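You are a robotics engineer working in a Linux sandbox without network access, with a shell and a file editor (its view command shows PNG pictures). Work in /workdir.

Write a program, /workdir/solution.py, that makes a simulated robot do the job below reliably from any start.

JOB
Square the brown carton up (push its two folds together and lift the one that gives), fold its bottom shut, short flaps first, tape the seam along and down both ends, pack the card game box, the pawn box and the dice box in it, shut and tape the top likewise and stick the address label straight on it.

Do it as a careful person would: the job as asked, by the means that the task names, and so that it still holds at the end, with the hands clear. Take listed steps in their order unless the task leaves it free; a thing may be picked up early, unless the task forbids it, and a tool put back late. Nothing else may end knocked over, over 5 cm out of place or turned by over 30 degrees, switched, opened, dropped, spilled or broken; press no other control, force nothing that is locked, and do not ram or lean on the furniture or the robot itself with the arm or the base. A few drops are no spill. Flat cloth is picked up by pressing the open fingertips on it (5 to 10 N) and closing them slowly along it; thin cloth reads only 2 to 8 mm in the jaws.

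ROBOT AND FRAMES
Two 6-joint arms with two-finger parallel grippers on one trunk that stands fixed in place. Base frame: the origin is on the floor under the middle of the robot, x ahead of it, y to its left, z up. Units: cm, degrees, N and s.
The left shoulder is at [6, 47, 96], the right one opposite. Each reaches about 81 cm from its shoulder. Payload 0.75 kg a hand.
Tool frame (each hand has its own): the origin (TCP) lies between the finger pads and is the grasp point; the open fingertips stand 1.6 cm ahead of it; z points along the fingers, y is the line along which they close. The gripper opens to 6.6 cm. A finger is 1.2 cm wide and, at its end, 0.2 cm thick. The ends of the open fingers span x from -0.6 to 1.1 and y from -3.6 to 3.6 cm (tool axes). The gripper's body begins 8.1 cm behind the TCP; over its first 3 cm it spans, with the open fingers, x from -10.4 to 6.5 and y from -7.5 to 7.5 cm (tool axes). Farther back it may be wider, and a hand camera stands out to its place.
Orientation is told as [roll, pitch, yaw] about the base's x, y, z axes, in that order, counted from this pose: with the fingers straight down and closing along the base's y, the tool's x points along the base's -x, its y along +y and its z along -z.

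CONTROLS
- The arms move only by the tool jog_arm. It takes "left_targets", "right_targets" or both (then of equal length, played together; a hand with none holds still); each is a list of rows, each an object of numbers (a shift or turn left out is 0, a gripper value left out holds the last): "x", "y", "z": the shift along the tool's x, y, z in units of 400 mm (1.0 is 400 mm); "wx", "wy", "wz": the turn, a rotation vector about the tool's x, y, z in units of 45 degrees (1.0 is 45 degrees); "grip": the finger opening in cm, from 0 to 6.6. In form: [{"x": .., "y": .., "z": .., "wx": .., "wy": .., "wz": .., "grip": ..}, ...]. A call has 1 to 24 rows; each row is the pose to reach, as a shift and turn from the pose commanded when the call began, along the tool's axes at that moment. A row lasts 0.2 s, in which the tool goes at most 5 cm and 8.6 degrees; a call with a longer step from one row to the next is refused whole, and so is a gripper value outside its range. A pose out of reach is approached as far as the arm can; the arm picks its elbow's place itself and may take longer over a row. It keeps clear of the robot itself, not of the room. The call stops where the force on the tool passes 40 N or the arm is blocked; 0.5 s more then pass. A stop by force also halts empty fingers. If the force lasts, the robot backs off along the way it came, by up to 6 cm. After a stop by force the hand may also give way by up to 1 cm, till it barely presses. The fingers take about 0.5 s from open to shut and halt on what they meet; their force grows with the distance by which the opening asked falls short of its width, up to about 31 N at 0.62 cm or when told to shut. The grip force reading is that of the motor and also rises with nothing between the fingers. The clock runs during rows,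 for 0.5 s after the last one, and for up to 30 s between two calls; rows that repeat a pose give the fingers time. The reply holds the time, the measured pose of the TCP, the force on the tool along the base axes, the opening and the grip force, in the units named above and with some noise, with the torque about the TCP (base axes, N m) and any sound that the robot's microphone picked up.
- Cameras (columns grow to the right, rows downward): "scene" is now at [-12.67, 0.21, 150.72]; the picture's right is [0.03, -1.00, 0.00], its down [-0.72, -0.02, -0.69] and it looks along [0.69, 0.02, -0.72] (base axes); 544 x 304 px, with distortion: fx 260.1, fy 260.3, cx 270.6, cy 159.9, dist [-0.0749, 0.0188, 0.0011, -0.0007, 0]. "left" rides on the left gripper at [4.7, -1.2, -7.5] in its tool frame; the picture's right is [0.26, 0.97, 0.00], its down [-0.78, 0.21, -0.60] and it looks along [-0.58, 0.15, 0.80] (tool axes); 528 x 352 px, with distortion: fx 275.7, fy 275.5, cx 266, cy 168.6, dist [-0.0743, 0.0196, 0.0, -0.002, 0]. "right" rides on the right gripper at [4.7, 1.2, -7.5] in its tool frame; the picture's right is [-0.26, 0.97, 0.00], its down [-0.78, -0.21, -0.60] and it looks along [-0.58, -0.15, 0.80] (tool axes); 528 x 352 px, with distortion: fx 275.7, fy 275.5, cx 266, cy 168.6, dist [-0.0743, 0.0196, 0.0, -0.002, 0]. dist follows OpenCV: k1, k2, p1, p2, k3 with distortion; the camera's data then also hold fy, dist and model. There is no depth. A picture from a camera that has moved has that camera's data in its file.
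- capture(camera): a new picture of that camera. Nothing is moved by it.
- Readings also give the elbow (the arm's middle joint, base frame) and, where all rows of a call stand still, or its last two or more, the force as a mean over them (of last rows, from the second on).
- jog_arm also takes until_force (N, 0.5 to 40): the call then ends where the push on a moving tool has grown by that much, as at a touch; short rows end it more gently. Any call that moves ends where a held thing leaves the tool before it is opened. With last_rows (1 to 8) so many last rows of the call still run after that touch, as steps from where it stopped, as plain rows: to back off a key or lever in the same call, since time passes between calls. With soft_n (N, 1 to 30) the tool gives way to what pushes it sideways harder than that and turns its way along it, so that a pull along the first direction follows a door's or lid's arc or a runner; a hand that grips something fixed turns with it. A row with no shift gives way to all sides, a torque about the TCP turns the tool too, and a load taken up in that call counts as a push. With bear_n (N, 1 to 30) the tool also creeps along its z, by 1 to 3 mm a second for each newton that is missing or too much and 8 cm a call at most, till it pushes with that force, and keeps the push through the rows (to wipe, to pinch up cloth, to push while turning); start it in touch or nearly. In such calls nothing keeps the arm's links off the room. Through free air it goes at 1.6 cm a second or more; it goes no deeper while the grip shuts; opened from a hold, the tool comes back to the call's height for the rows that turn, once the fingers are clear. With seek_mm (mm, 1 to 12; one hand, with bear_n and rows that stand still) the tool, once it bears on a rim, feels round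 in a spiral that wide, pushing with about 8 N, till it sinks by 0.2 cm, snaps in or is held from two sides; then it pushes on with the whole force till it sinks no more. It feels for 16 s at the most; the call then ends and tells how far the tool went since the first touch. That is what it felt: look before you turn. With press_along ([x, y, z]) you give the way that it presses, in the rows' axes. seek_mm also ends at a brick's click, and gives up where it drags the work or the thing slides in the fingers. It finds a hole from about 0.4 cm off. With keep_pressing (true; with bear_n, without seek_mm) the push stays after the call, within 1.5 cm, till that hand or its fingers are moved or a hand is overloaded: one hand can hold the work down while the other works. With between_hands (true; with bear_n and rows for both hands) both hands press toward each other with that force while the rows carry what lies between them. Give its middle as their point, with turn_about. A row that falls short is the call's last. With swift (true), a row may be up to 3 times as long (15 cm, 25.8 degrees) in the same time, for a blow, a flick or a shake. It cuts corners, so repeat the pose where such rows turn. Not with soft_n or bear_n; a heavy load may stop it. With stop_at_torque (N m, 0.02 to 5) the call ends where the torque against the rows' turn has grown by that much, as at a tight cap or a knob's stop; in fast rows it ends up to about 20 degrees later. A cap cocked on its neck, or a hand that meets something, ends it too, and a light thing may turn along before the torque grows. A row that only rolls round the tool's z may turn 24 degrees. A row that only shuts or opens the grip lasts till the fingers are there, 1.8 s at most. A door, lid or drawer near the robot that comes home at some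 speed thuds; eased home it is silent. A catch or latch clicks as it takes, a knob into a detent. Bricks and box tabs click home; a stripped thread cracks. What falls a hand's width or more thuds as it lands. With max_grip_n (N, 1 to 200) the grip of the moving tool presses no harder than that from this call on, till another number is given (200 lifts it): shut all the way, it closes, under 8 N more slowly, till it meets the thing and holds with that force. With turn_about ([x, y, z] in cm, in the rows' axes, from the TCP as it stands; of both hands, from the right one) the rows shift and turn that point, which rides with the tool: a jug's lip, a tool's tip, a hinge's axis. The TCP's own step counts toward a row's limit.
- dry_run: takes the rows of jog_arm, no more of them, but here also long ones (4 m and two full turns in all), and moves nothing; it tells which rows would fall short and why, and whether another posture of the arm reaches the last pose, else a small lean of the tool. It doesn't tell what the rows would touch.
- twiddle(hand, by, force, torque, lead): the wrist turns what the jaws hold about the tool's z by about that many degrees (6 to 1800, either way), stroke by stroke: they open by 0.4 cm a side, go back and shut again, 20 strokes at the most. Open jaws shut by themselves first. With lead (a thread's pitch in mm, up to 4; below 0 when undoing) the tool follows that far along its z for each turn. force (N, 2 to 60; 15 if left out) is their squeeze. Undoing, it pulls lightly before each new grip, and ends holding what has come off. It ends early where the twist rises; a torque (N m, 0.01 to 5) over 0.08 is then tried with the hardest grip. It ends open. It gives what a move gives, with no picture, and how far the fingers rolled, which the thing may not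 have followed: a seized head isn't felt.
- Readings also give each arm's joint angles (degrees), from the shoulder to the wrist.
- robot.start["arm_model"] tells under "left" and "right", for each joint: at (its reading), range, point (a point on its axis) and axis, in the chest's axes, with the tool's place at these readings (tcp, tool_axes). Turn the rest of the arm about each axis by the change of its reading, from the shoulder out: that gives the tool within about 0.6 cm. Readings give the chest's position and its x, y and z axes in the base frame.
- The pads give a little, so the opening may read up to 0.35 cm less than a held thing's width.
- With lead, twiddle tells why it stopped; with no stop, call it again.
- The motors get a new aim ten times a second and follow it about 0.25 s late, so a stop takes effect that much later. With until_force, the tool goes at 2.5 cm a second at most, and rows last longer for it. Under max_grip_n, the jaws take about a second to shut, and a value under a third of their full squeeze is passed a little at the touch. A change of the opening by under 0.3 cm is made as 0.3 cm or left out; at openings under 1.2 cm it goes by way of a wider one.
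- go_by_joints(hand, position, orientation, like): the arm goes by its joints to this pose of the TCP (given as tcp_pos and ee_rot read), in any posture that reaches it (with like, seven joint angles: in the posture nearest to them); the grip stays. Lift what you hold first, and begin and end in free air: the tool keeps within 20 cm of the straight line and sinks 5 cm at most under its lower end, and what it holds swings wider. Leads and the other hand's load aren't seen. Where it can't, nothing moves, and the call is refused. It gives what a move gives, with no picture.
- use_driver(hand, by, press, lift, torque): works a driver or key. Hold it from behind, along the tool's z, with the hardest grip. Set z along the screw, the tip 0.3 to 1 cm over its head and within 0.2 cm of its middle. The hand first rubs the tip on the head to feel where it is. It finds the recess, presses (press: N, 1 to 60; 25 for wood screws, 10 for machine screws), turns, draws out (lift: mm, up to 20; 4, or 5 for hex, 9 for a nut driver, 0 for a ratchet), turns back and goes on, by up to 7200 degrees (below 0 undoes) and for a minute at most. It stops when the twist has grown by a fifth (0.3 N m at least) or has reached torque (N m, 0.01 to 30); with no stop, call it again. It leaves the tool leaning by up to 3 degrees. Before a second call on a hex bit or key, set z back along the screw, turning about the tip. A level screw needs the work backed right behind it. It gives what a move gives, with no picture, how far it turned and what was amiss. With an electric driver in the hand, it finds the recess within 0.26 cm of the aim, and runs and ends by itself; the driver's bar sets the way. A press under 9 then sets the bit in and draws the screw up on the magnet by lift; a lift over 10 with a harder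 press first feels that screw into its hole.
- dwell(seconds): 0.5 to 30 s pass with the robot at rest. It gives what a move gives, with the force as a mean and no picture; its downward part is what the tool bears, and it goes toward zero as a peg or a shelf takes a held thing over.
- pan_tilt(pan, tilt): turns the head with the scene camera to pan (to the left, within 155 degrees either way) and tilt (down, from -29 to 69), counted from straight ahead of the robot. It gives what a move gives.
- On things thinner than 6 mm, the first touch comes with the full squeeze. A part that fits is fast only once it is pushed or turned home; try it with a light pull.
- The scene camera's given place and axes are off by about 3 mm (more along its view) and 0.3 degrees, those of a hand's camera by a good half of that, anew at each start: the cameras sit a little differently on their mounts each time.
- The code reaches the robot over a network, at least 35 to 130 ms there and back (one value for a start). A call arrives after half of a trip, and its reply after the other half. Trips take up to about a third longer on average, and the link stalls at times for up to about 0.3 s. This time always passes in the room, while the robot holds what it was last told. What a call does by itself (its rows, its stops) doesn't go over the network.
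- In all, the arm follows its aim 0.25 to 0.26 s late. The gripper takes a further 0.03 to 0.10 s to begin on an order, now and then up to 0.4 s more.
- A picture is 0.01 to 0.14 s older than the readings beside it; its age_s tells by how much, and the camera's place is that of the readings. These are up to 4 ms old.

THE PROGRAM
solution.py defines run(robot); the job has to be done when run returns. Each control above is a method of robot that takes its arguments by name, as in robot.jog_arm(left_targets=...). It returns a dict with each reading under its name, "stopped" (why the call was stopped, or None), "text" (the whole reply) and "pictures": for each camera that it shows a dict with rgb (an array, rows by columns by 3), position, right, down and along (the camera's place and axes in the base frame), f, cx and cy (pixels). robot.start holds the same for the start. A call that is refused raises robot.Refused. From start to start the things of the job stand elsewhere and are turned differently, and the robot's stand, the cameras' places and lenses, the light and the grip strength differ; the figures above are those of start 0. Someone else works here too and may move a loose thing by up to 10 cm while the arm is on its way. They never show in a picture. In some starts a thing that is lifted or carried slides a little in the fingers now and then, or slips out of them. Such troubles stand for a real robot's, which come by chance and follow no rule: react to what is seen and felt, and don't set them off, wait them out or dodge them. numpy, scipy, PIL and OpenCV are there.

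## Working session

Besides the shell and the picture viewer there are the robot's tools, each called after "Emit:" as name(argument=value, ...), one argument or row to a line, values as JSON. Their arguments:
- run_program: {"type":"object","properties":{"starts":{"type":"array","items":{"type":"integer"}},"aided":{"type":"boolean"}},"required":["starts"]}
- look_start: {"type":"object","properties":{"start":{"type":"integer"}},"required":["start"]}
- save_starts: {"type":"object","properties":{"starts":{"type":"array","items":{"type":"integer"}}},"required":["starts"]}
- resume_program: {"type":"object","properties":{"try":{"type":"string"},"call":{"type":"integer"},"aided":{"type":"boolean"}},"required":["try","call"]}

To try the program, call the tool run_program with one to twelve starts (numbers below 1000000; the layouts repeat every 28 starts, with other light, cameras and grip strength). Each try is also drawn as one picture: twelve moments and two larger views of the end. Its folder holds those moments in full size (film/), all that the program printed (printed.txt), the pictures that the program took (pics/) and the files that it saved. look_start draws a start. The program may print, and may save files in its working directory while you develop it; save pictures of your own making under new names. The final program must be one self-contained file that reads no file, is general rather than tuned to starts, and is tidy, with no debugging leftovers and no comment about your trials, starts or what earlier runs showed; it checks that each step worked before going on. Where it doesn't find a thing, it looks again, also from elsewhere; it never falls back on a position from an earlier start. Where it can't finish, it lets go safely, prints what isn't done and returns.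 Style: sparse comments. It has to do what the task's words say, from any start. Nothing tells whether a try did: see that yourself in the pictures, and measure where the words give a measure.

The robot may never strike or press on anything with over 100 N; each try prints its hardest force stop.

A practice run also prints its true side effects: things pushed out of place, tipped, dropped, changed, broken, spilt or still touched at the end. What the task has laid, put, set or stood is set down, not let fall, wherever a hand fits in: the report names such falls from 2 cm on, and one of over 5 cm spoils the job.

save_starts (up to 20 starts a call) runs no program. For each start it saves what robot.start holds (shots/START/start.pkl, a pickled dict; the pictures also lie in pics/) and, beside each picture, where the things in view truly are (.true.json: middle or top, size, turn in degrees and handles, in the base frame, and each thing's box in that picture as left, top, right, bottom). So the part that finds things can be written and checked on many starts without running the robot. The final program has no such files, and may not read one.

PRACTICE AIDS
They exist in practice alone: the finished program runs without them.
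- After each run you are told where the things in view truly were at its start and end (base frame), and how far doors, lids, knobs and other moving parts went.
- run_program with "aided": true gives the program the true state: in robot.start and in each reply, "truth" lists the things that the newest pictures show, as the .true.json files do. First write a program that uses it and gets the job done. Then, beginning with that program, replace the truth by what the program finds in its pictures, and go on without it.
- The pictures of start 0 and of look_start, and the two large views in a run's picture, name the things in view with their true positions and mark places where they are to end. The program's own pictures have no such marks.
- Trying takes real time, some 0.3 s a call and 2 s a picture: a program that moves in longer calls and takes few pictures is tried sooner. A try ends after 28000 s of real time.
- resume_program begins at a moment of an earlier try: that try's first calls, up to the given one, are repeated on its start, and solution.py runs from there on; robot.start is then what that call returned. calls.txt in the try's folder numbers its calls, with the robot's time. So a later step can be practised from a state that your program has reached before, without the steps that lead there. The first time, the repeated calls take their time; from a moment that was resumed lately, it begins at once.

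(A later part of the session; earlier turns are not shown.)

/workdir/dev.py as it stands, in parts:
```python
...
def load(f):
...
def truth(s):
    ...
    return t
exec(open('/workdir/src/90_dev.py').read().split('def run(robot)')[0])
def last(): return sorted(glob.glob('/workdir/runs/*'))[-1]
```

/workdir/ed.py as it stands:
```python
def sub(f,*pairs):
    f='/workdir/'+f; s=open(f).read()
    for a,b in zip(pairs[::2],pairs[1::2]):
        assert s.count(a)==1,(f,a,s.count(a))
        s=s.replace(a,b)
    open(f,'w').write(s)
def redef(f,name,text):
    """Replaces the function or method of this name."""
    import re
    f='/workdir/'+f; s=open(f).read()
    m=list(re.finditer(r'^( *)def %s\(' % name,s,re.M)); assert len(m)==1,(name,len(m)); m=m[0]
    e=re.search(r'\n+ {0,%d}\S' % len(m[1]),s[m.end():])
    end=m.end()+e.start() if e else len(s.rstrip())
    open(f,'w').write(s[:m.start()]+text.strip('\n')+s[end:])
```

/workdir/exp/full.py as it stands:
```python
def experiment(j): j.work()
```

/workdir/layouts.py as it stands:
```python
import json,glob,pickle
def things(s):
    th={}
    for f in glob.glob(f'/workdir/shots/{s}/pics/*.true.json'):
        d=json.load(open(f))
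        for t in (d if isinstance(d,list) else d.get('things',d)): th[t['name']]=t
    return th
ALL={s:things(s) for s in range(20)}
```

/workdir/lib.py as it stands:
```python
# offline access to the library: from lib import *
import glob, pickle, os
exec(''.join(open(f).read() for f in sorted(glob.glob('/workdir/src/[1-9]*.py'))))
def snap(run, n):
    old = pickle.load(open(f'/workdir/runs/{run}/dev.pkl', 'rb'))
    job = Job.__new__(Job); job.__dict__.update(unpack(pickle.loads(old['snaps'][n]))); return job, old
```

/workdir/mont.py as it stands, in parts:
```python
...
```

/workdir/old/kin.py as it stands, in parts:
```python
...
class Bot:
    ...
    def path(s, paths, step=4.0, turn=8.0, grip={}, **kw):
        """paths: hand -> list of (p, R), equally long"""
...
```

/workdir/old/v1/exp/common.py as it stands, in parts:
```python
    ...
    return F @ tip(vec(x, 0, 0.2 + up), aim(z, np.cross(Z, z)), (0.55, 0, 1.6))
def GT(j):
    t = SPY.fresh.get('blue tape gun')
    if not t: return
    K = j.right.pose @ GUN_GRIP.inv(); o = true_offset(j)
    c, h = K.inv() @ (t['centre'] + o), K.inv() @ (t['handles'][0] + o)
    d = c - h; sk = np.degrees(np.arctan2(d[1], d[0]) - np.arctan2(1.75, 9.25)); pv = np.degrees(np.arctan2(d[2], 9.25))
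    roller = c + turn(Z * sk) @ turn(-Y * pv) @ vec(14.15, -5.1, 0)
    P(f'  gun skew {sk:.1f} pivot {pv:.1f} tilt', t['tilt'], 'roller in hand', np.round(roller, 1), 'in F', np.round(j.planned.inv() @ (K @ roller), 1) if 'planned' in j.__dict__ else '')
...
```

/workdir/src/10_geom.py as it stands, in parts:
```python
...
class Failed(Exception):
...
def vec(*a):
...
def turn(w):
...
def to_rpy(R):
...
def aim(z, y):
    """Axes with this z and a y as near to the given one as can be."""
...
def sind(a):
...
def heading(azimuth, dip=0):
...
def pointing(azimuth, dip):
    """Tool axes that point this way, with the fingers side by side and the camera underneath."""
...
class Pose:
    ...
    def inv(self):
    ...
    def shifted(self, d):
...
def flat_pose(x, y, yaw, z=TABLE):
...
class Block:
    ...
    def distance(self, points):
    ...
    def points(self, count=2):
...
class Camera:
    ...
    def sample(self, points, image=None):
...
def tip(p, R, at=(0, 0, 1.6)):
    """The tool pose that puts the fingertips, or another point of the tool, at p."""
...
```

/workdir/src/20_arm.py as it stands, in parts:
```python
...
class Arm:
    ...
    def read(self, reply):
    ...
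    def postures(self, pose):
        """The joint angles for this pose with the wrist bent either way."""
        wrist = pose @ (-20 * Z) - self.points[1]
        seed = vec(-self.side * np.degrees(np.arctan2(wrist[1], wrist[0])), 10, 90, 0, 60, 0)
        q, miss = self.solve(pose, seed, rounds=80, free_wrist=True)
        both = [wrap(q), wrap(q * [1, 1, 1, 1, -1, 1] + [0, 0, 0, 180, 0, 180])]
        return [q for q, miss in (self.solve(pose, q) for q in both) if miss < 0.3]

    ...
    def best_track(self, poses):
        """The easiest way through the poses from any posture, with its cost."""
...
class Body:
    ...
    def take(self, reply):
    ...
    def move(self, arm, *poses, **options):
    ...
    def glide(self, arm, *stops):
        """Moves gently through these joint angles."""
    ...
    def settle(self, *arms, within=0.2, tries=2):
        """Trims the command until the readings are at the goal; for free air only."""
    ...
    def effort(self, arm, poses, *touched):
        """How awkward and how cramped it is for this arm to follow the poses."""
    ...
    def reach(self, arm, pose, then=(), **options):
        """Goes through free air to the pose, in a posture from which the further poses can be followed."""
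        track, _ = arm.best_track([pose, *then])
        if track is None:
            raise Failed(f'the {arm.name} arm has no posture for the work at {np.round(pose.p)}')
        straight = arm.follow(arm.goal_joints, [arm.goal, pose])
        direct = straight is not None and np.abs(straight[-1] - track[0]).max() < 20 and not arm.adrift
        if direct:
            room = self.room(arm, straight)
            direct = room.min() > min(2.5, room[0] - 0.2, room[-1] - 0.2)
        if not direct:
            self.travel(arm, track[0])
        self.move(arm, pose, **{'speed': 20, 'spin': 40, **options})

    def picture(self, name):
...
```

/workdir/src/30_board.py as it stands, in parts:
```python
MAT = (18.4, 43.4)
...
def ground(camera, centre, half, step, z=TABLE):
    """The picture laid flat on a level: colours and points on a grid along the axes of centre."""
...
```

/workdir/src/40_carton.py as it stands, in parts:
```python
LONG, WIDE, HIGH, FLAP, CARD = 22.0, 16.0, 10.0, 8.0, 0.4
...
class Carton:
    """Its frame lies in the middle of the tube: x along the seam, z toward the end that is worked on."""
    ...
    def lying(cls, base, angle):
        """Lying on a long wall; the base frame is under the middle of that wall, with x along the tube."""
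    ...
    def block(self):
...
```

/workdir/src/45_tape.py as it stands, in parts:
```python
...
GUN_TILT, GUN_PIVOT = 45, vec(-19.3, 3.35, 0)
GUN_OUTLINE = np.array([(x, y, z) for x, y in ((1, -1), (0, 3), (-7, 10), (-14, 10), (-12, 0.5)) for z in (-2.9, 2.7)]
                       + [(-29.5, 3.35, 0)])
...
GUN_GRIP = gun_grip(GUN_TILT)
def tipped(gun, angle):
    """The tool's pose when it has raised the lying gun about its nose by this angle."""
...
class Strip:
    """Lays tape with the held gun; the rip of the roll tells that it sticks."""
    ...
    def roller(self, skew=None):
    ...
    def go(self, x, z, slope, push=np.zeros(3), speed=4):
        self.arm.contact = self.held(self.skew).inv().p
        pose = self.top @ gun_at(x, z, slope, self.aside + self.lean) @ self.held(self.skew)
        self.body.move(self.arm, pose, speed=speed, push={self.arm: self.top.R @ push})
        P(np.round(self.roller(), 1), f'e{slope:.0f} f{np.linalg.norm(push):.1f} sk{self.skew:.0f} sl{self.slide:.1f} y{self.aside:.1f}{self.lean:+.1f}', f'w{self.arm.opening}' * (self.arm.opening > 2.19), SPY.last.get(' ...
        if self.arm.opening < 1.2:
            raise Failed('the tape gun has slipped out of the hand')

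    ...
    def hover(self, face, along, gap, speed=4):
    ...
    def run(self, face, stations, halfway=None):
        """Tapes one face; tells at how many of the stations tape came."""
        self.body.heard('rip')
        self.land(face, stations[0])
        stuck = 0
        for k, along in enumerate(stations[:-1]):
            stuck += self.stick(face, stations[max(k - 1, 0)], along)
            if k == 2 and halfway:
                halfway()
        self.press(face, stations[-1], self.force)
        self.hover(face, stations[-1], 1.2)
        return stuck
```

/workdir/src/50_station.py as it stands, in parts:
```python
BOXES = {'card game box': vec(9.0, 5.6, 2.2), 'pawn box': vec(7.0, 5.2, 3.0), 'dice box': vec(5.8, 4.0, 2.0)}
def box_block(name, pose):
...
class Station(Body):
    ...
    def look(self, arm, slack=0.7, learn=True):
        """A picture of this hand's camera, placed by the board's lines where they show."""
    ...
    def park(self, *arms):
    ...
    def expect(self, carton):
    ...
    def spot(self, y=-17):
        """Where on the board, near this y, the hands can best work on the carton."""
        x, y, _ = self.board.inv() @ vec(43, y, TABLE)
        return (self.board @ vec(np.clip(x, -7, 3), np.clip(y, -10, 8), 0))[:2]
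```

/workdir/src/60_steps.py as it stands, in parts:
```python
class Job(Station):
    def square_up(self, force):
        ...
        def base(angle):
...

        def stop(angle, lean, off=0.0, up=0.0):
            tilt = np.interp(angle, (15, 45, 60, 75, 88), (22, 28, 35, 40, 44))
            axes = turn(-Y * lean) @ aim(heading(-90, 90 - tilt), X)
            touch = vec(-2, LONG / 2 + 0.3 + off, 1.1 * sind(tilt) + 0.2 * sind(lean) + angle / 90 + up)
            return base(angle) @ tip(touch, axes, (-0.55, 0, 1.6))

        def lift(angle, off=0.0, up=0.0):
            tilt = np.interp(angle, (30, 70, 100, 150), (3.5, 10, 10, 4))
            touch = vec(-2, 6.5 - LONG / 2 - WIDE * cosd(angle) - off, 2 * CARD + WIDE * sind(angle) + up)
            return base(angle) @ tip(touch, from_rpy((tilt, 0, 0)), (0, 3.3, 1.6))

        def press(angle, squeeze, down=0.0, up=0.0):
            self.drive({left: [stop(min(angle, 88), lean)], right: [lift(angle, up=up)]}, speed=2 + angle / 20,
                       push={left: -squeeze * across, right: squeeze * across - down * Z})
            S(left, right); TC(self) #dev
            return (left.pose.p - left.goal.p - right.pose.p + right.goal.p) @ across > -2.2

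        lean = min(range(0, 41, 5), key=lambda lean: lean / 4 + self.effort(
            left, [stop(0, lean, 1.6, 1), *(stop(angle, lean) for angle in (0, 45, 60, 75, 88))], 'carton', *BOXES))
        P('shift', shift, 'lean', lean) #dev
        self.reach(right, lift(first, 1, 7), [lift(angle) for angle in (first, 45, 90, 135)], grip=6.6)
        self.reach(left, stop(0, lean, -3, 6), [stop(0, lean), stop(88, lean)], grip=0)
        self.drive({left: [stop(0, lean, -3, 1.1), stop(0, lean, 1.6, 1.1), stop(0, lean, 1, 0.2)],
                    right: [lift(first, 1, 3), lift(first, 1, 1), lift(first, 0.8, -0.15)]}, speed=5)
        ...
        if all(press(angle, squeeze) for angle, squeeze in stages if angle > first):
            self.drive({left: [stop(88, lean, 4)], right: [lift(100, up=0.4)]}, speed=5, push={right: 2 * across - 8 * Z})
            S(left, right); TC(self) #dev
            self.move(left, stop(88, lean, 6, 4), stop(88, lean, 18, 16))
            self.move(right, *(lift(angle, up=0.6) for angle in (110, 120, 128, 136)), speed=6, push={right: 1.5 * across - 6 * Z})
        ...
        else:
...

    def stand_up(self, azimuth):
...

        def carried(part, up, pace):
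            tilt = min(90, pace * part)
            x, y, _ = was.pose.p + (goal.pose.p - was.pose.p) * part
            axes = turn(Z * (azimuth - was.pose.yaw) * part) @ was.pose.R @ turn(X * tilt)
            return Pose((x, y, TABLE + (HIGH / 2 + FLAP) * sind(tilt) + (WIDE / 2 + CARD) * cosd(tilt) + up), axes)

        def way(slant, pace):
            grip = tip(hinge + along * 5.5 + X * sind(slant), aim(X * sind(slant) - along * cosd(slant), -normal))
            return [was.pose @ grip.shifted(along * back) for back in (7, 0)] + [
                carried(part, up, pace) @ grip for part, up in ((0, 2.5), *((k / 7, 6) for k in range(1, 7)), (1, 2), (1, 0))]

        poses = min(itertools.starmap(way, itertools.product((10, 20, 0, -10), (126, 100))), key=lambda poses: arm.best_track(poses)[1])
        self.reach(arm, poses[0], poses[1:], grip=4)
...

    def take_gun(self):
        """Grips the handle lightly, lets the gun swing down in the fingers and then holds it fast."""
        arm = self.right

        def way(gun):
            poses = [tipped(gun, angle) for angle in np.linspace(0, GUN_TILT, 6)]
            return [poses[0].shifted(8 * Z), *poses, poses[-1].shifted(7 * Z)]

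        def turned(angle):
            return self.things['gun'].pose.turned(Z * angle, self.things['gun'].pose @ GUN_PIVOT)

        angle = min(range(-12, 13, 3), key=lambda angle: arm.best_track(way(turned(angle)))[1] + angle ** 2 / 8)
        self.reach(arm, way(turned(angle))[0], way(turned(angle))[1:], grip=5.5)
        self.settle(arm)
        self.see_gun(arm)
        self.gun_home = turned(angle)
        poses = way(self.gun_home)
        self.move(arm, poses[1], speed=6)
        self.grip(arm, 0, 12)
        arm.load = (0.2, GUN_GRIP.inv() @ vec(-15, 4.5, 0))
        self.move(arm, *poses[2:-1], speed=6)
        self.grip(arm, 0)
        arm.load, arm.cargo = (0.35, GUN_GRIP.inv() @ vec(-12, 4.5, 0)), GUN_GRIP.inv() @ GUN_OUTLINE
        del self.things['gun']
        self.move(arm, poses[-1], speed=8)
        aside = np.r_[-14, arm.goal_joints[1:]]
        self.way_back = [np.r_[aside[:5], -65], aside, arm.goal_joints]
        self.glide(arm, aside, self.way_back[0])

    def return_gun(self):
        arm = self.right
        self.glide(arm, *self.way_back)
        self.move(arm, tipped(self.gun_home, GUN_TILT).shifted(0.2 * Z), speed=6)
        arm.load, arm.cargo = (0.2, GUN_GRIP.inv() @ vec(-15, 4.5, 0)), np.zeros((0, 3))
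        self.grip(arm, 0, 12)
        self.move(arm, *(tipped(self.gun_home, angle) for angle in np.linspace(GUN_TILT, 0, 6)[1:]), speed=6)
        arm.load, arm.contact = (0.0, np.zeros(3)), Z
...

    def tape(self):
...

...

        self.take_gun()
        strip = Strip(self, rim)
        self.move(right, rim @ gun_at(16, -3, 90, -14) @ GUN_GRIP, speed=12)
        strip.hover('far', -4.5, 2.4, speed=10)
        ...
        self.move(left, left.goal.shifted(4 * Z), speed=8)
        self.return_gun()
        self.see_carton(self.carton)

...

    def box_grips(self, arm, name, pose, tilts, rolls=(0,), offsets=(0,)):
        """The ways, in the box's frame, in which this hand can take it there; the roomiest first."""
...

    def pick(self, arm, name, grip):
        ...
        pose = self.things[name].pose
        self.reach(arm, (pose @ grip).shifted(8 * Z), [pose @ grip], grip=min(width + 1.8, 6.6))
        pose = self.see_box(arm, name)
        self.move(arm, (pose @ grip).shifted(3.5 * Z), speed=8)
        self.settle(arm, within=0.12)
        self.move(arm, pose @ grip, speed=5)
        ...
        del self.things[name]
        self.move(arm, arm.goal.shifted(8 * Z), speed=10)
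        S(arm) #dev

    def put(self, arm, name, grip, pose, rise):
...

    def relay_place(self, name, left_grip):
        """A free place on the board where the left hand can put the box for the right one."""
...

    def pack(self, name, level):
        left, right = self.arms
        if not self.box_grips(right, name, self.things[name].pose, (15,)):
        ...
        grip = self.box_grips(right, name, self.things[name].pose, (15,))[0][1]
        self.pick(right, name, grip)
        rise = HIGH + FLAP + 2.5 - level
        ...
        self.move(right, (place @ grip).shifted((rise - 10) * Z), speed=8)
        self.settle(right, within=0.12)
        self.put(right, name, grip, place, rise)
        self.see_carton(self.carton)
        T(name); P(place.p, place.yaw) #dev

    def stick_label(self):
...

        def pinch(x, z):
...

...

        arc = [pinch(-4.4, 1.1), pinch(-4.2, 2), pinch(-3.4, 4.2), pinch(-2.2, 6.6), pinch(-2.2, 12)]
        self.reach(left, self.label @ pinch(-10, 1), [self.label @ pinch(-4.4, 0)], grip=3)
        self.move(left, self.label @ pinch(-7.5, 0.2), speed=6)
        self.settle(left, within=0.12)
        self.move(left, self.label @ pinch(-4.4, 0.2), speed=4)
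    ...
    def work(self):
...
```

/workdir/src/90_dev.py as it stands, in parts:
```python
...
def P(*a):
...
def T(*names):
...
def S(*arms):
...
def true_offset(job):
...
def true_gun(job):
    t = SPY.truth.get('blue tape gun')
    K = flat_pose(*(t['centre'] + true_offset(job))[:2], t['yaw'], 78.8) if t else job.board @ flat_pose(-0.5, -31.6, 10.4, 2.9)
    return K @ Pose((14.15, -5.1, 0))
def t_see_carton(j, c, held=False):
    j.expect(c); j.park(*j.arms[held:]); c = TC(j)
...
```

```bash
cd /workdir && python3 - <<'E'
from ed import *
sub('src/20_arm.py',"direct = room.min() > min(2.5, room[0] - 0.2, room[-1] - 0.2)","direct = room.min() > min(2.5, room[0] - 0.2, room[-1] - 0.2) and np.abs(np.diff(straight, axis=0)).max() < 16")
sub('src/60_steps.py',
'''        def carried(part, up, pace):
            tilt = min(90, pace * part)
            x, y, _ = was.pose.p + (goal.pose.p - was.pose.p) * part
''','''        def carried(part, up, nearer):
            tilt = min(90, 126 * part)
            x, y, _ = was.pose.p + (goal.pose.p - was.pose.p) * min(1, 2 * part) - X * nearer * sind(180 * part)
''','def way(slant, pace):','def way(slant, nearer):','carried(part, up, pace) @','carried(part, up, nearer) @',
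'itertools.product((10, 20, 0, -10), (126, 100))','itertools.product((10, 20, 0), (0, 4, 8))',
'''        def stop(angle, lean, off=0.0, up=0.0):
            tilt = np.interp(angle, (15, 45, 60, 75, 88), (22, 28, 35, 40, 44))
            axes = turn(-Y * lean) @ aim(heading(-90, 90 - tilt), X)
            touch = vec(-2, LONG / 2 + 0.3 + off, 1.1 * sind(tilt) + 0.2 * sind(lean) + angle / 90 + up)
''','''        def stop(angle, lean, off=0.0, up=0.0):
            tilt = np.interp(angle, (15, 45, 60, 75, 88), (22, 28, 35, 40, 44))
            axes = turn(Z * lean[0]) @ turn(-Y * lean[1]) @ aim(heading(-90, 90 - tilt), X)
            touch = vec(-2.5, LONG / 2 + 0.3 + off, 1.1 * sind(tilt) + angle / 90 + up)
''','touch = vec(-2, 6.5','touch = vec(-2.5, 6.5',
'min(range(0, 41, 5), key=lambda lean: lean / 4 + self.effort(','min(itertools.product((0, 15, 30), range(0, 31, 5)), key=lambda lean: sum(lean) / 4 + self.effort(',
'stop(88, lean, 6, 4), stop(88, lean, 18, 16)','stop(88, lean, 5, 7), stop(88, lean, 18, 18)')
redef('src/60_steps.py','box_grips','''
    def box_grips(self, arm, name, pose, tilts=(15,), rolls=(0,), offsets=(0,)):
        """The ways, in the box's frame, in which this hand can take it there, with their cost; the best first."""
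        width, height = BOXES[name][1:]
        grips, opening = [], arm.opening
        arm.opening = min(width + 1.8, 6.6)
        for way, tilt, roll, offset in itertools.product((0, 180), tilts, rolls, offsets):
            low = 0.3 + 0.55 * sind(tilt) + arm.opening / 2 * abs(sind(roll))
            grip = tip((offset + (height / 2 - low) * sind(tilt), 0, low), pointing(0, 90 - tilt)).turned(X * roll)
            grip = grip.turned(Z * way, np.zeros(3))
            track, cost = arm.best_track([(pose @ grip).shifted(8 * Z), pose @ grip])
            room = -1 if track is None else self.room(arm, track, ('table', name)).min()
            if room > 0.1:
                grips.append((cost / 10 + tilt / 20 + abs(roll) / 4 + abs(offset) + 3 / min(room, 3), arm, grip))
        arm.opening = opening
        return sorted(grips, key=lambda choice: choice[0])
''')
redef('src/60_steps.py','relay_place','''
    def relay_place(self, name, arm, grip):
        """A free place on the board where this hand can put the box for the right one to take."""
        kept, places = self.things.pop(name), []
        for x, y, yaw in itertools.product(range(28, 50, 3), range(-9, 13, 3), (25, 55, 85, -95, -125, -155)):
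            pose = flat_pose(x, y, yaw)
            outline = box_block(name, pose).points(3)
            room = min(block.distance(outline).min() for key, block in self.things.items() if key != 'table')
            if room > 2 and (np.abs(self.board.inv() @ outline)[:, :2] < MAT).all() and np.hypot(x - 6, y + 47) < 65:
                places.append((np.hypot(x - 35, y - 2) - 2 * min(room, 5), pose))
        self.things[name], best = kept, (np.inf, None)
        for _, pose in sorted(places, key=lambda place: place[0]):
            cost = self.effort(arm, [(pose @ grip).shifted(8 * Z), pose @ grip], name)
            grips = self.box_grips(self.right, name, pose) if cost < 40 else []
            if grips and cost / 10 + grips[0][0] < best[0]:
                best = (cost / 10 + grips[0][0], pose)
            if best[0] < 5:
                break
        return best[1]
''')
sub('src/60_steps.py',open('src/60_steps.py').read().split("    def pack(self, name, level):\n")[1].split("        self.pick(right, name, grip)")[0],
'''        right = self.right
        grips = self.box_grips(right, name, self.things[name].pose)
        if not grips or grips[0][0] > 6:
            self.relay(name)
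            grips = self.box_grips(right, name, self.things[name].pose)
        grip = grips[0][2]
''',
'    def pack(self, name, level):\n','''    def relay(self, name):
        """Brings the box to where the right hand, which alone reaches into the carton, can take it well."""
        grips = [choice for arm in self.arms for choice in self.box_grips(
            arm, name, self.things[name].pose, (0, 15, 30, 42), (0, -9, 9, -17, 17), (0, -1.8, 1.8))]
        for _, arm, grip in sorted(grips, key=lambda choice: choice[0])[:6]:
            place = self.relay_place(name, arm, grip)
            if place:
                break
        else:
            raise Failed(f'the {name} cannot be brought within reach')
        P(name, 'relay', arm.name, place.p, place.yaw, to_rpy(grip.R), grip.p) #dev
        self.park(*(other for other in self.arms if other is not arm))
        self.pick(arm, name, grip)
        self.reach(arm, (place @ grip).shifted(8 * Z), [place @ grip])
        self.put(arm, name, grip, place, 8)
        self.things[name] = box_block(name, place)
        self.park(self.left)

    def pack(self, name, level):
''')
sub('src/20_arm.py','''        wrist = pose @ (-20 * Z) - self.points[1]
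''','''        wrist = pose @ (-20 * Z) - self.points[1]
        if np.linalg.norm(wrist) > 62:
            return []
''')
E
./mk exp/full.py; time ./dryall; grep -h relay tmp/dry*/log.txt | awk '{$1=""; print}' | grep -v "\[ *-\?0\. *-\?0\. " | head -30
```

```text
== 0 shift 7.68 lean (0, 0)
== 1 shift 6 lean (30, 25)
== 2 shift 17.06 lean (15, 10)
FAST JOINT 33 left [ -1.  -1.   3.  26.  -1. -27.] [ 49.  43.  87.  12.   2. -27.]
sol.Failed: the right arm has no posture for the at [ 55. -28. 105.]

[54] real time 1.91
in run in experiment in work in close_end in fold_short_flaps in reach == 3 shift 6 lean (0, 20)
FAST JOINT 35 left [ -0.  -6.   2.  41.   2. -42.] [ 57.  47.  86. -56.   0.  29.]
== 4 shift 17.03 lean (15, 15)
FAST JOINT 35 left [ -0.  -3.   1. -54.   1.  53.] [ 54.  35. 100. -32.  -3.   9.]
FAST JOINT 35 left [ -0.  -3.   0. -57.  -2.  57.] [ 53.  31. 101. -86.  -2.  63.]
186 right gun 1.1 cam flip carry
== 5 shift 6 lean (15, 25)
34 left pawn box 1.0 cam square_up
FAST JOINT 35 left [ -0.  -3.   1. -55.   1.  54.] [ 49.  41.  90. -44.  -3.   8.]
FAST JOINT 35 left [ -0.  -3.   1. -42.  -2.  42.] [ 49.  37.  91. -98.  -2.  62.]
== 6 shift 12.8 lean (0, 0)
== 7 shift 11.83 lean (0, 0)
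== 8 shift 6.99 lean (0, 0)
== 9 shift 6 lean (15, 25)
FAST JOINT 33 left [ -1.  -1.   2.  51.   0. -51.] [ 55.  48.  79.  18.   1. -52.]
FAST JOINT 35 left [ -0.  -5.   2. -53.   1.  52.] [  54.   49.   82.   90.    1. -125.]
== 10 shift 9.05 lean (0, 25)
FAST JOINT 35 left [ -0.  -3.   1. -43.   1.  43.] [ 52.  34.  97. -45.  -4.   8.]
== 11 shift 6 lean (0, 5)
== 12 shift 15.21 lean (15, 0)
183 right gun 1.1 cam flip carry
== 13 shift 10.75 lean (15, 0)
== 14 shift 6 lean (15, 30)
FAST JOINT 35 left [ -0.  -3.   1. -44.   1.  43.] [ 52.  44.  85. -41.  -3.  -0.]
FAST JOINT 35 left [ -0.  -3.   1. -47.  -1.  47.] [ 51.  40.  86. -85.  -2.  43.]
== 15 shift 15.44 lean (15, 10)
FAST JOINT 33 left [  -1.   -1.    3.  104.    2. -105.] [ 54.  41.  92.  32.   0. -47.]
FAST JOINT 35 left [ -0.  -5.   1. -84.  -0.  84.] [  53.   42.   94.  137.    2. -153.]
FAST JOINT 35 left [ -0.  -3.   1. -31.   2.  31.] [ 53.  37.  96.  53.   2. -69.]
186 right gun 1.1 cam flip carry
== 16 shift 12.96 lean (0, 0)
== 17 shift 8.2 lean (0, 0)
30 left pawn box 1.1 cam square_up <genexpr> press
== 18 shift 6 lean (15, 10)
== 19 shift 16.49 lean (0, 0)
185 right gun 1.1 cam flip carry
 pawn box relay left [34. 3. 75.9] 25.0 [ 0. -30. -0.] [-0.34 0. 1.96]
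 pawn box relay left [37. 6. 75.9] 85.0 [ 10.36 -29.59 174.84] [ 2.4 -0. 2.48]
 pawn box relay right [34. 3. 75.9] -95.0 [ -10.36 -29.59 -174.84] [ 0.6 -0. 2.48]
 pawn box relay left [34. 3. 75.9] 25.0 [ 0. -15. -0.] [-0.14 0. 1.99]
 pawn box relay left [34. 3. 75.9] 25.0 [ 9.31 -14.81 -2.4 ] [-0.27 0. 2.5 ]
 pawn box relay left [37. 6. 75.9] 25.0 [ 0. -30. -0.] [-0.34 0. 1.96]
 card game box relay left [34. 6. 75.9] 25.0 [ 10.36 -29.59 -5.16] [-0.8 0. 2.48]
 pawn box relay left [34. 3. 75.9] 25.0 [ 0. -15. 180.] [ 0.14 -0. 1.99]
 pawn box relay left [34. 3. 75.9] 25.0 [ 0. -42. 180.] [ 2.31 -0. 1.86]
 dice box relay left [34. 3. 75.9] 25.0 [ 0. -30. 180.] [ 0.59 -0. 1.96]
 pawn box relay left [34. 3. 75.9] -95.0 [ 22.36 -39.78 -14.75] [-1.16 0. 2.82]
real	2m54.942s
user	5m30.524s
sys	0m1.427s
```

```bash
cd /workdir && python3 - <<'E'
from ed import *
sub('src/50_station.py','np.clip(x, -7, 3)','np.clip(x, -10.5, 3)')
sub('src/60_steps.py',
'''self.effort(
            left, [stop(0, lean, 1.6, 1), *(stop(angle, lean) for angle in (0, 45, 60, 75, 88))], 'carton', *BOXES))''',
'''self.effort(left, [
            stop(0, lean, -3, 6), stop(0, lean, 1.6, 1), *(stop(angle, lean) for angle in (0, 45, 60, 75, 88)),
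            stop(88, lean, 4, 1), stop(88, lean, 5, 7)], 'carton', *BOXES))''',
"            self.move(left, stop(88, lean, 5, 7), stop(88, lean, 18, 18))\n","            self.move(left, stop(88, lean, 5, 7))\n            self.expect(Carton.lying(base(88), 100))\n            self.park(left)\n",
"{left: [stop(88, lean, 4)]","{left: [stop(88, lean, 4, 1)]")
E
./mk exp/full.py; time ./dryall 1 2 3 4 5 9 10 14 15 18
```

```text
== 1 shift 6 lean (15, 5)
== 2 shift 17.06 lean (0, 0)
sol.Failed: the right arm has no posture for the at [ 57. -39.  87.]

[115] real time 4.5
in run in experiment in work in close_end in tape in take_gun in reach == 3 shift 6 lean (0, 0)
== 4 shift 17.03 lean (0, 0)
185 right gun 1.1 cam flip carry
== 5 shift 6 lean (30, 30)
== 9 shift 6 lean (0, 25)
sol.Failed: the left arm has no posture for the at [43. -7. 83.]

[15] real time 0.86
in run in experiment in work in square_up in reach == 10 shift 9.05 lean (0, 0)
== 14 shift 6 lean (0, 10)
== 15 shift 15.44 lean (0, 0)
185 right gun 1.1 cam flip carry
== 18 shift 6 lean (0, 20)
real	1m19.572s
user	2m34.611s
sys	0m0.720s
```

```bash
cd /workdir && python3 - <<'E'
from ed import *
sub('src/60_steps.py',
'''        lean = min(itertools.product((0, 15, 30), range(0, 31, 5)), key=lambda lean: sum(lean) / 4 + self.effort(left, [
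            stop(0, lean, -3, 6), stop(0, lean, 1.6, 1), *(stop(angle, lean) for angle in (0, 45, 60, 75, 88)),
            stop(88, lean, 4, 1), stop(88, lean, 5, 7)], 'carton', *BOXES))
''','''        def stops(lean):
            return [stop(0, lean, -3, 6), stop(0, lean, 1.6, 1), *(stop(angle, lean) for angle in (0, 45, 60, 75, 88)),
                    stop(88, lean, 4, 1), stop(88, lean, 5, 7)]

        lean = min(itertools.product((0, 15, 30), range(0, 31, 5)),
                   key=lambda lean: sum(lean) / 4 + self.effort(left, stops(lean), 'carton', *BOXES))
''',"[stop(0, lean), stop(88, lean)], grip=0","stops(lean), grip=0")
redef('src/60_steps.py','take_gun','''
    def take_gun(self):
        """Grips the handle lightly, lets the gun swing down in the fingers and then holds it fast."""
        arm = self.right

        def way(turned, nearer):
            gun = self.things['gun'].pose
            eased = gun.turned(Z * turned, gun @ GUN_PIVOT).shifted(-nearer * gun.R @ X)
            poses = [tipped(gun, 0), tipped(gun, 3)] + [tipped(eased, angle) for angle in np.linspace(5, GUN_TILT, 6)]
            return [poses[0].shifted(8 * Z), *poses, poses[-1].shifted(6 * Z - 2 * X)]

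        easing = min(itertools.product(range(-12, 13, 4), (0, 3, 6, 9)),
                     key=lambda easing: arm.best_track(way(*easing))[1] + easing[0] ** 2 / 8 + easing[1])
        P('gun', easing) #dev
        self.reach(arm, way(*easing)[0], way(*easing)[1:], grip=5.5)
        self.settle(arm)
        self.see_gun(arm)
        self.gun_home, self.gun_way = self.things['gun'].pose, way(*easing)
        self.move(arm, self.gun_way[1], speed=6)
        self.grip(arm, 0, 12)
        arm.load = (0.2, GUN_GRIP.inv() @ vec(-15, 4.5, 0))
        self.move(arm, *self.gun_way[2:-1], speed=6)
        self.grip(arm, 0)
        arm.load, arm.cargo = (0.35, GUN_GRIP.inv() @ vec(-12, 4.5, 0)), GUN_GRIP.inv() @ GUN_OUTLINE
        del self.things['gun']
        self.move(arm, self.gun_way[-1], speed=8)
        aside = np.r_[-14, arm.goal_joints[1:]]
        self.way_back = [np.r_[aside[:5], -65], aside, arm.goal_joints]
        self.glide(arm, aside, self.way_back[0])
''')
sub('src/60_steps.py',"tipped(self.gun_home, GUN_TILT).shifted(0.2 * Z)","self.gun_way[-2].shifted(0.2 * Z)",
"*(tipped(self.gun_home, angle) for angle in np.linspace(GUN_TILT, 0, 6)[1:])","*self.gun_way[-3:0:-1]")
E
sed -i 's/grep -h shift tmp/grep -h "shift\\|gun (" tmp/; s/cut -d. . -f2-)/cut -d" " -f2- | tr "\\n" " ")/' dryall; ./mk exp/full.py; time ./dryall 0 2 9 10 15 1
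```

```text
== 0 shift 7.68 lean (0, 0) gun (0, 0) gun (0, 0) 
== 2 shift 17.06 lean (0, 0) gun (0, 6) gun (0, 6) 
186 right gun 1.1 cam flip carry
== 9 shift 6 lean (0, 25) gun (0, 0) gun (0, 0) 
== 10 shift 9.05 lean (0, 0) gun (0, 0) gun (0, 0) 
== 15 shift 15.44 lean (0, 0) gun (4, 0) gun (4, 0) 
185 right gun 1.1 cam flip carry
== 1 shift 6 lean (15, 5) gun (0, 0) gun (0, 0) 
real	1m5.648s
user	2m7.992s
sys	0m0.512s
```

```bash
cd /workdir && python3 - <<'E'
from ed import *
sub('src/60_steps.py',
"self.reach(arm, (pose @ grip).shifted(8 * Z), [pose @ grip], grip=min(width + 1.8, 6.6))\n        pose = self.see_box(arm, name)\n        self.move(arm, (pose @ grip).shifted(3.5 * Z), speed=8)\n",
"self.reach(arm, (pose @ grip @ Pose(3 * X)).shifted(10 * Z), [pose @ grip], grip=6.6)\n        pose = self.see_box(arm, name)\n        self.move(arm, (pose @ grip).shifted(8 * Z), (pose @ grip).shifted(3.5 * Z), speed=8, grip=min(width + 1.8, 6.6))\n        self.picture(arm.name) #dev\n",
"        self.move(arm, arm.goal.shifted(8 * Z), speed=10)\n        S(arm) #dev","        self.move(arm, arm.goal.shifted(8 * Z), speed=10)\n        S(arm); self.picture(arm.name) #dev",
"        self.reach(left, self.label @ pinch(-10, 1), [self.label @ pinch(-4.4, 0)], grip=3)\n        self.move(left, self.label @ pinch(-7.5, 0.2), speed=6)\n",
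"        self.reach(left, self.label @ pinch(-11, 5) @ Pose(2 * X), [self.label @ pinch(-4.4, 0)], grip=6.6)\n        self.look(left)\n        self.move(left, self.label @ pinch(-7.5, 0.2), speed=6, grip=3)\n",
"        self.settle(right, within=0.12)\n        self.put(right","        self.settle(right, within=0.12)\n        self.picture('right') #dev\n        self.put(right")
sub('src/45_tape.py',"""        P(np.round(self.roller(), 1), f'e{slope:.0f} f{np.linalg.norm(push):.1f} sk{self.skew:.0f} sl{self.slide:.1f} y{self.aside:.1f}{self.lean:+.1f}', f'w{self.arm.opening}' * (self.arm.opening > 2.19), SPY.last.get('heard', '')) #dev""",
"""        P('~', np.round(self.roller(), 1), f'e{slope:.0f} f{np.linalg.norm(push):.1f} sk{self.skew:.0f} sl{self.slide:.1f} y{self.aside:.1f}{self.lean:+.1f}', f'w{self.arm.opening}', SPY.last.get('heard', '')) #dev""",
"        self.hover(face, stations[-1], 1.2)\n        return stuck","        P(face, f'{stuck}/{len(stations) - 1} f{self.force:.1f} sk{self.skew:.0f} sl{self.slide:.1f} y{self.aside:.1f}') #dev\n        self.hover(face, stations[-1], 1.2)\n        return stuck")
sub('src/60_steps.py',"        strip = Strip(self, rim)\n","        GT(self) #dev\n        strip = Strip(self, rim)\n","        self.return_gun()\n","        GT(self) #dev\n        self.return_gun()\n")
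sub('src/90_dev.py',"    t = SPY.truth.get('blue tape gun')\n","    t = next((t for k, t in SPY.truth.items() if 'tape gun' in k), None)\n",
"def t_see_carton(","""def GT(j):
    j.picture('scene'); j.picture('right')
    for k, t in SPY.fresh.items():
        if 'tape gun' in k: P('  G', np.round(GUN_GRIP @ (j.right.pose.inv() @ (t['centre'] + true_offset(j))) - (-14.15, 5.1, 0), 1), j.right.opening)
def t_see_carton(""")
E
python3 -c "
from layouts import ALL
print(sorted({k for a in ALL.values() for k in a if 'brown' not in k}))"
cat > lg <<'E'
#!/bin/bash
# lg [run dir]: log without tape details
cd /workdir; D=$(ls -d runs/*$1 | tail -1); echo $D; grep -v '\] ~' $D/log.txt | sed 's/  */ /g; s/\[ /[/g; s/ \]/]/g'
E
./mk exp/full.py; ./dryall 1 2
```

```text
['address label', 'blue tape gun', 'card game box', 'carton leaflet', 'dice box', 'label feeder', 'packing board', 'pawn box']
== 1 shift 6 lean (15, 5) gun (0, 0) gun (0, 0) 
== 2 shift 17.06 lean (0, 0) gun (0, 6) gun (0, 6) 
190 right gun 1.1 cam flip carry
```

Emit:
run_program(
  starts=[1,2],
  aided=true,
)

```text
start 1: the program ran to its end; ended at 22 s after 15 calls; force stops 0; side effects: none; picture: runs/063_start1/film.png
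truly, at the start (base frame, cm): card game box middle [38.9, 5.6, 77.0], turned -77.0 degrees; brown carton inside top [44.1, -12.8, 84.2], turned -104.0 degrees; pawn box middle [52.5, 20.9, 77.4], turned 122.0 degrees; dice box middle [47.3, 14.3, 76.9], turned -101.0 degrees; address label middle [65.8, 10.1, 83.4], turned -104.0 degrees; brown carton left bottom flap middle [40.7, -8.8, 76.7], turned to 0.0 degrees (shut 90.0, open 0.0); brown carton back bottom flap middle [35.7, -27.1, 77.0], turned to 0.0 degrees (shut 90.0, open 0.0); brown carton front bottom flap middle [39.6, -11.6, 76.1], turned to 0.0 degrees (shut 90.0, open 0.0); brown carton left wall middle [49.2, -11.0, 76.7], turned to 2.0 degrees (shut 90.0, open 0.0); brown carton back wall middle [44.5, -29.4, 77.0], turned to 178.0 degrees (shut 90.0, open 0.0); packing board middle [48.4, -22.1, 75.4], turned -104.0 degrees; label feeder middle [68.4, 9.5, 79.6], turned -104.0 degrees; brown carton back top flap middle [53.4, -31.6, 77.0], turned to 0.0 degrees (shut 90.0, open 0.0); brown carton left top flap middle [57.7, -13.1, 76.7], turned to 0.0 degrees (shut 90.0, open 0.0); brown carton front top flap middle [57.3, -16.1, 76.1], turned to 0.0 degrees (shut 90.0, open 0.0)
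truly, at the end (base frame, cm): card game box middle [38.9, 5.6, 77.0], turned -77.0 degrees; brown carton inside top [44.1, -12.8, 84.2], turned -104.0 degrees; pawn box middle [52.5, 20.9, 77.4], turned 122.0 degrees; dice box middle [47.3, 14.3, 76.9], turned -101.0 degrees; address label middle [65.8, 10.1, 83.4], turned -104.0 degrees; blue tape gun middle [40.1, -52.6, 78.8], turned -4.0 degrees; brown carton right wall middle [43.8, -32.3, 76.4], turned to 2.0 degrees (shut 90.0, open 0.0); brown carton back wall middle [44.5, -29.4, 77.0], turned to 178.0 degrees (shut 90.0, open 0.0); brown carton back bottom flap middle [35.7, -27.1, 77.0], turned to 0.0 degrees (shut 90.0, open 0.0); brown carton back top flap middle [53.4, -31.6, 77.0], turned to 0.0 degrees (shut 90.0, open 0.0); brown carton left bottom flap middle [40.7, -8.8, 76.7], turned to 0.0 degrees (shut 90.0, open 0.0); packing board middle [48.4, -22.1, 75.4], turned -104.0 degrees; label feeder middle [68.4, 9.5, 79.6], turned -104.0 degrees; brown carton front bottom flap middle [39.6, -11.6, 76.1], turned to 0.0 degrees (shut 90.0, open 0.0); brown carton left wall middle [49.2, -11.0, 76.7], turned to 2.0 degrees (shut 90.0, open 0.0); brown carton left top flap middle [57.7, -13.1, 76.7], turned to 0.0 degrees (shut 90.0, open 0.0)
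truly, parts that move: brown carton left bottom flap turns from 90 (shut) to 0 (open) degrees: 0 at the start, 0 to 0 on the way, 0 at the end; brown carton back bottom flap turns from 90 (shut) to 0 (open) degrees: 0 at the start, 0 to 0 on the way, 0 at the end; brown carton front bottom flap turns from 90 (shut) to 0 (open) degrees: 0 at the start, 0 to 0 on the way, 0 at the end; brown carton left wall turns from 90 (shut) to 0 (open) degrees: 2 at the start, 2 to 2 on the way, 2 at the end; brown carton back wall turns from 90 (shut) to 0 (open) degrees: 178 at the start, 178 to 178 on the way, 178 at the end; brown carton back top flap turns from 90 (shut) to 0 (open) degrees: 0 at the start, 0 to 0 on the way, 0 at the end; brown carton left top flap turns from 90 (shut) to 0 (open) degrees: 0 at the start, 0 to 0 on the way, 0 at the end; brown carton front top flap turns from 90 (shut) to 0 (open) degrees: 0 at the start, 0 to 0 on the way, 0 at the end
solution.py:1456: UserWarning: Optimal rotation is not uniquely or poorly defined for the given sets of vectors.
  R = Rotation.align_vectors(b - b.mean(0), a - a.mean(0))[0].as_matrix()

start 2: the program ran to its end; ended at 6 s after 5 calls; force stops 0; side effects: none; picture: runs/063_start2/film.png
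truly, at the start (base frame, cm): brown carton middle [48.9, 2.4, 76.1], turned -75.0 degrees; card game box middle [34.2, 16.6, 77.0], turned -72.0 degrees; brown carton inside top [44.6, 1.2, 84.2], turned -75.0 degrees; pawn box middle [45.4, 19.5, 77.4], turned -72.0 degrees; dice box middle [30.3, 25.0, 76.9], turned 99.0 degrees; address label middle [52.4, 31.8, 83.4], turned -75.0 degrees; brown carton front bottom flap middle [40.1, 0.0, 76.1], turned to 0.0 degrees (shut 90.0, open 0.0); brown carton left bottom flap middle [39.7, 3.0, 76.7], turned to 0.0 degrees (shut 90.0, open 0.0); brown carton back bottom flap middle [44.2, -15.4, 77.0], turned to 0.0 degrees (shut 90.0, open 0.0); brown carton left wall middle [48.1, 5.3, 76.7], turned to 2.0 degrees (shut 90.0, open 0.0); packing board middle [52.9, -4.9, 75.4], turned -75.0 degrees; brown carton back wall middle [53.0, -13.1, 77.0], turned to 178.0 degrees (shut 90.0, open 0.0); label feeder middle [55.0, 32.4, 79.6], turned -75.0 degrees; brown carton left top flap middle [56.6, 7.5, 76.7], turned to 0.0 degrees (shut 90.0, open 0.0); brown carton front top flap middle [57.7, 4.7, 76.1], turned to 0.0 degrees (shut 90.0, open 0.0); brown carton back top flap middle [61.8, -10.7, 77.0], turned to 0.0 degrees (shut 90.0, open 0.0)
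truly, at the end (base frame, cm): brown carton middle [48.9, 2.4, 76.1], turned -75.0 degrees; card game box middle [34.2, 16.6, 77.0], turned -72.0 degrees; brown carton inside top [44.6, 1.2, 84.2], turned -75.0 degrees; pawn box middle [45.4, 19.5, 77.4], turned -72.0 degrees; dice box middle [30.3, 25.0, 76.9], turned 99.0 degrees; address label middle [52.4, 31.8, 83.4], turned -75.0 degrees
truly, parts that move: brown carton front bottom flap turns from 90 (shut) to 0 (open) degrees: 0 at the start, 0 to 0 on the way, 0 at the end; brown carton left bottom flap turns from 90 (shut) to 0 (open) degrees: 0 at the start, 0 to 0 on the way, 0 at the end; brown carton back bottom flap turns from 90 (shut) to 0 (open) degrees: 0 at the start, 0 to 0 on the way, 0 at the end; brown carton left wall turns from 90 (shut) to 0 (open) degrees: 2 at the start, 2 to 2 on the way, 2 at the end; brown carton back wall turns from 90 (shut) to 0 (open) degrees: 178 at the start, 178 to 178 on the way, 178 at the end; brown carton left top flap turns from 90 (shut) to 0 (open) degrees: 0 at the start, 0 to 0 on the way, 0 at the end; brown carton front top flap turns from 90 (shut) to 0 (open) degrees: 0 at the start, 0 to 0 on the way, 0 at the end; brown carton back top flap turns from 90 (shut) to 0 (open) degrees: 0 at the start, 0 to 0 on the way, 0 at the end
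```

```bash
cd /workdir && ./lg start1 | tail -8; ./lg start2 | tail -8; python3 mont.py tmp/m.png 3 1 runs/063_start2/pics/00[1-9]*.png runs/063_start1/pics/00[1-9]*.png runs/063_start1/pics/01*.png
```

```text
 File "solution.py", line 946, in square_up
 self.reach(left, stop(0, lean, -3, 6), stops(lean), grip=0)
 ~~~~~~~~~~^^^^^^^^^^^^^^^^^^^^^^^^^^^^^^^^^^^^^^^^^^^^^^^^^
 File "solution.py", line 554, in reach
 raise Failed(f'the {arm.name} arm has no posture for the work at {np.round(pose.p)}')
<run_path>.Failed: the left arm has no posture for the work at [45. -20. 84.]

[15] real time 25.8
 ~~~~~~~~~~~^^^^^^^^^^^^^^^^^^^^^^^^^^^^^
 File "solution.py", line 1456, in true_carton
 R = Rotation.align_vectors(b - b.mean(0), a - a.mean(0))[0].as_matrix()
 ~~~~~~~~~~~~~~~~~~~~~~^^^^^^^^^^^^^^^^^^^^^^^^^^^^^^
 File "scipy/spatial/transform/_rotation.pyx", line 3560, in scipy.spatial.transform._rotation.Rotation.align_vectors
ValueError: Cannot align zero length primary vectors

[5] real time 6.58
```

View /workdir/tmp/m.png

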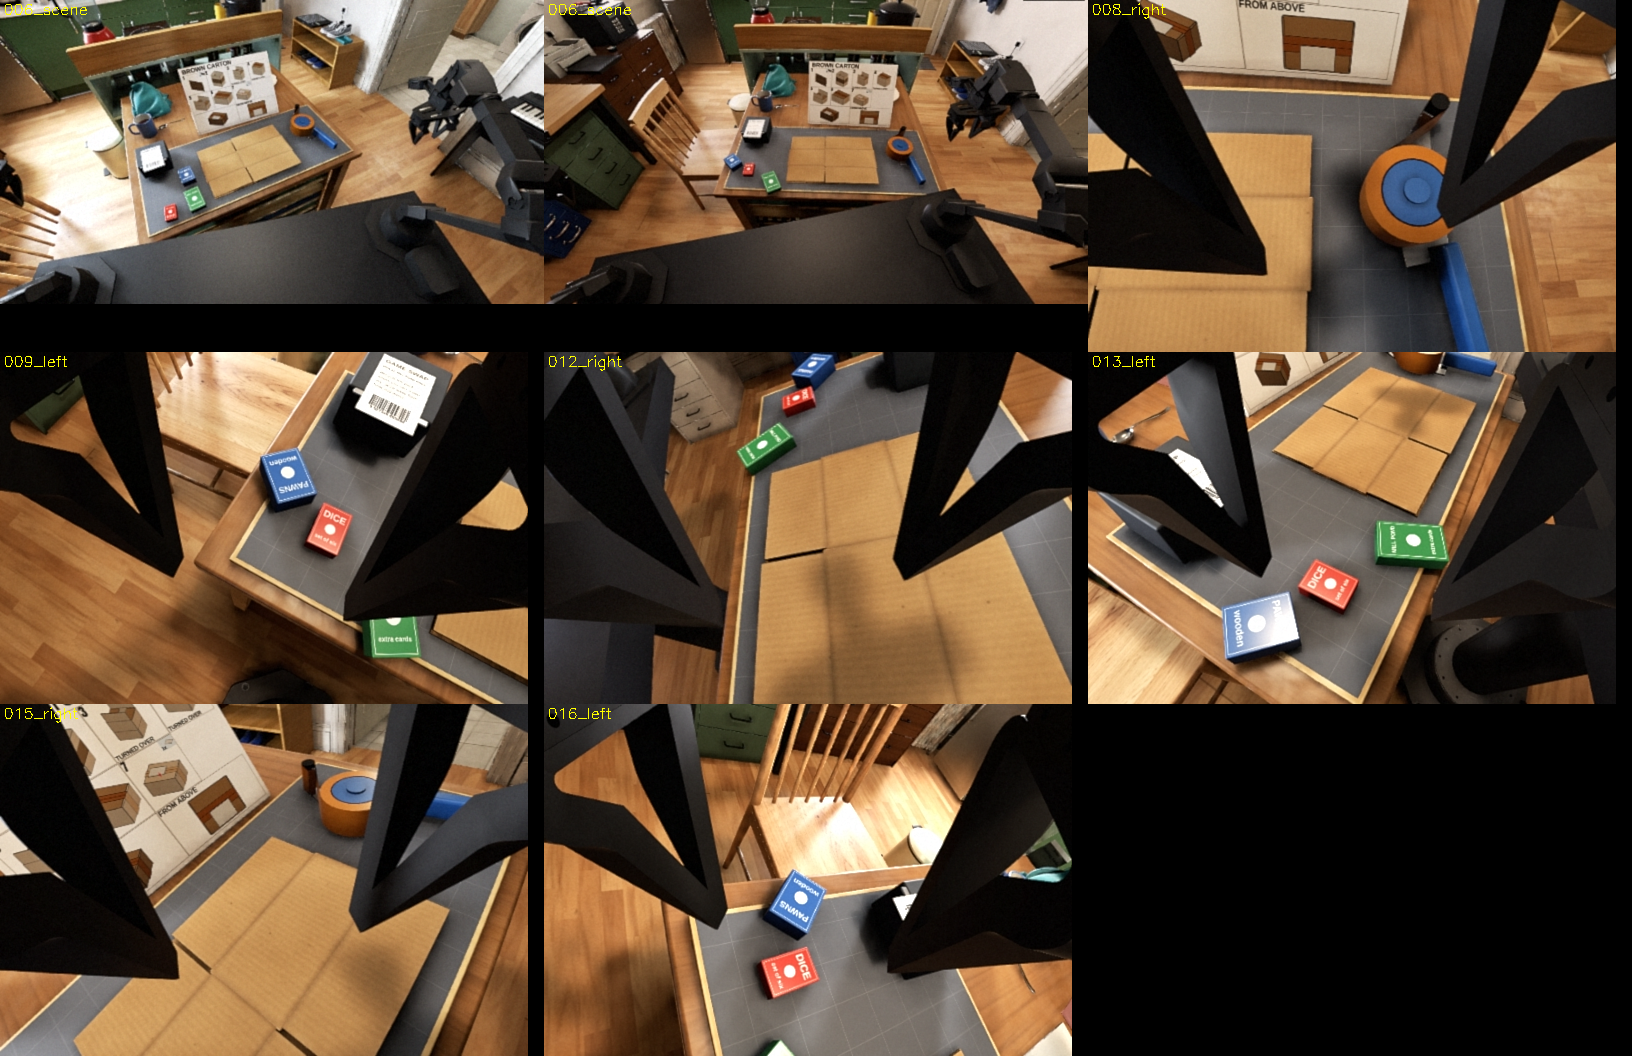

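```bash
cd /workdir
cat > tmp/c.py <<'E'
import sys; sys.path.insert(0,'/workdir')
from lib import *
from layouts import ALL
st={}
tiles=[]
for n in range(20):
    s=pickle.load(open(f'/workdir/shots/{n}/start.pkl','rb')); cam=Camera(s['pictures']['scene']); th=ALL[n]
    b=th['packing board']; B=flat_pose(*b['centre'][:2],b['yaw']+90)
    def add(k,pts):
        c=np.nanmedian(cam.sample(np.array(pts)),0); l=np.log(c+10); st.setdefault(k,[]).append((c.max(),l[0]-l[1],l[1]-l[2]))
    for k,z in BOXES.items():
        t=th[k]; K=flat_pose(*t['centre'][:2],t['yaw']+90); add(k,[K@vec(x*z[0],y*z[1],z[2]) for x in np.linspace(-.35,.35,5) for y in np.linspace(-.3,.3,5)])
    add('label',[vec(*th['address label']['centre'])+(x,y,0) for x in (-2,0,2) for y in (-2,0,2)])
    add('card',[vec(*th['brown carton front bottom flap']['centre'])+(x,y,0.8) for x in (-2,0,2) for y in (-8,-4,0,4)])
    add('mat',[B@vec(x,y,0) for x in (-17,) for y in range(-22,18,3)])
    add('handle',[B@flat_pose(-0.5,-31.6,10.4,4.4)@vec(x+14.15,-1.75,0) for x in (-27,-25,-23,-21)])
    tiles.append(np.nan_to_num(ground(cam,B,(26,52),0.28)[0])[::-1,::-1].astype(np.uint8))
for k,v in st.items(): print(k,*np.percentile(v,(0,15,50,85,100),axis=0).T.round(2))
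cv2.imwrite('/workdir/tmp/m.png',np.vstack([np.hstack(tiles[i:i+4]) for i in range(0,20,4)])[...,::-1])
E
python3 tmp/c.py
```

```text
card game box [136.39 145.36 171.27 185.08 212.41] [-0.58 -0.46 -0.4  -0.32 -0.29] [0.32 0.37 0.43 0.52 0.58]
pawn box [142.43 165.75 182.84 214.78 225.02] [-0.35 -0.26 -0.2  -0.12 -0.07] [-0.28 -0.26 -0.23 -0.11 -0.09]
dice box [154.66 187.21 209.05 233.75 245.98] [0.5  0.62 0.75 0.97 1.06] [0.09 0.14 0.19 0.25 0.27]
label [ 15.23 208.6  248.81 254.11 254.91] [-0.02 -0.    0.01  0.03  0.16] [-0.01  0.    0.03  0.05  0.11]
card [172.8  184.97 195.83 220.74 249.72] [0.15 0.22 0.25 0.29 0.33] [0.36 0.45 0.5  0.55 0.58]
mat [ 83.79  88.52 101.11 129.65 140.9 ] [-0.03  0.02  0.05  0.09  0.11] [-0.04  0.02  0.08  0.11  0.24]
handle [ 87.36 125.   141.99 164.12 202.25] [-0.51 -0.4  -0.34 -0.19  0.01] [-0.42 -0.35 -0.3  -0.21  0.01]
```

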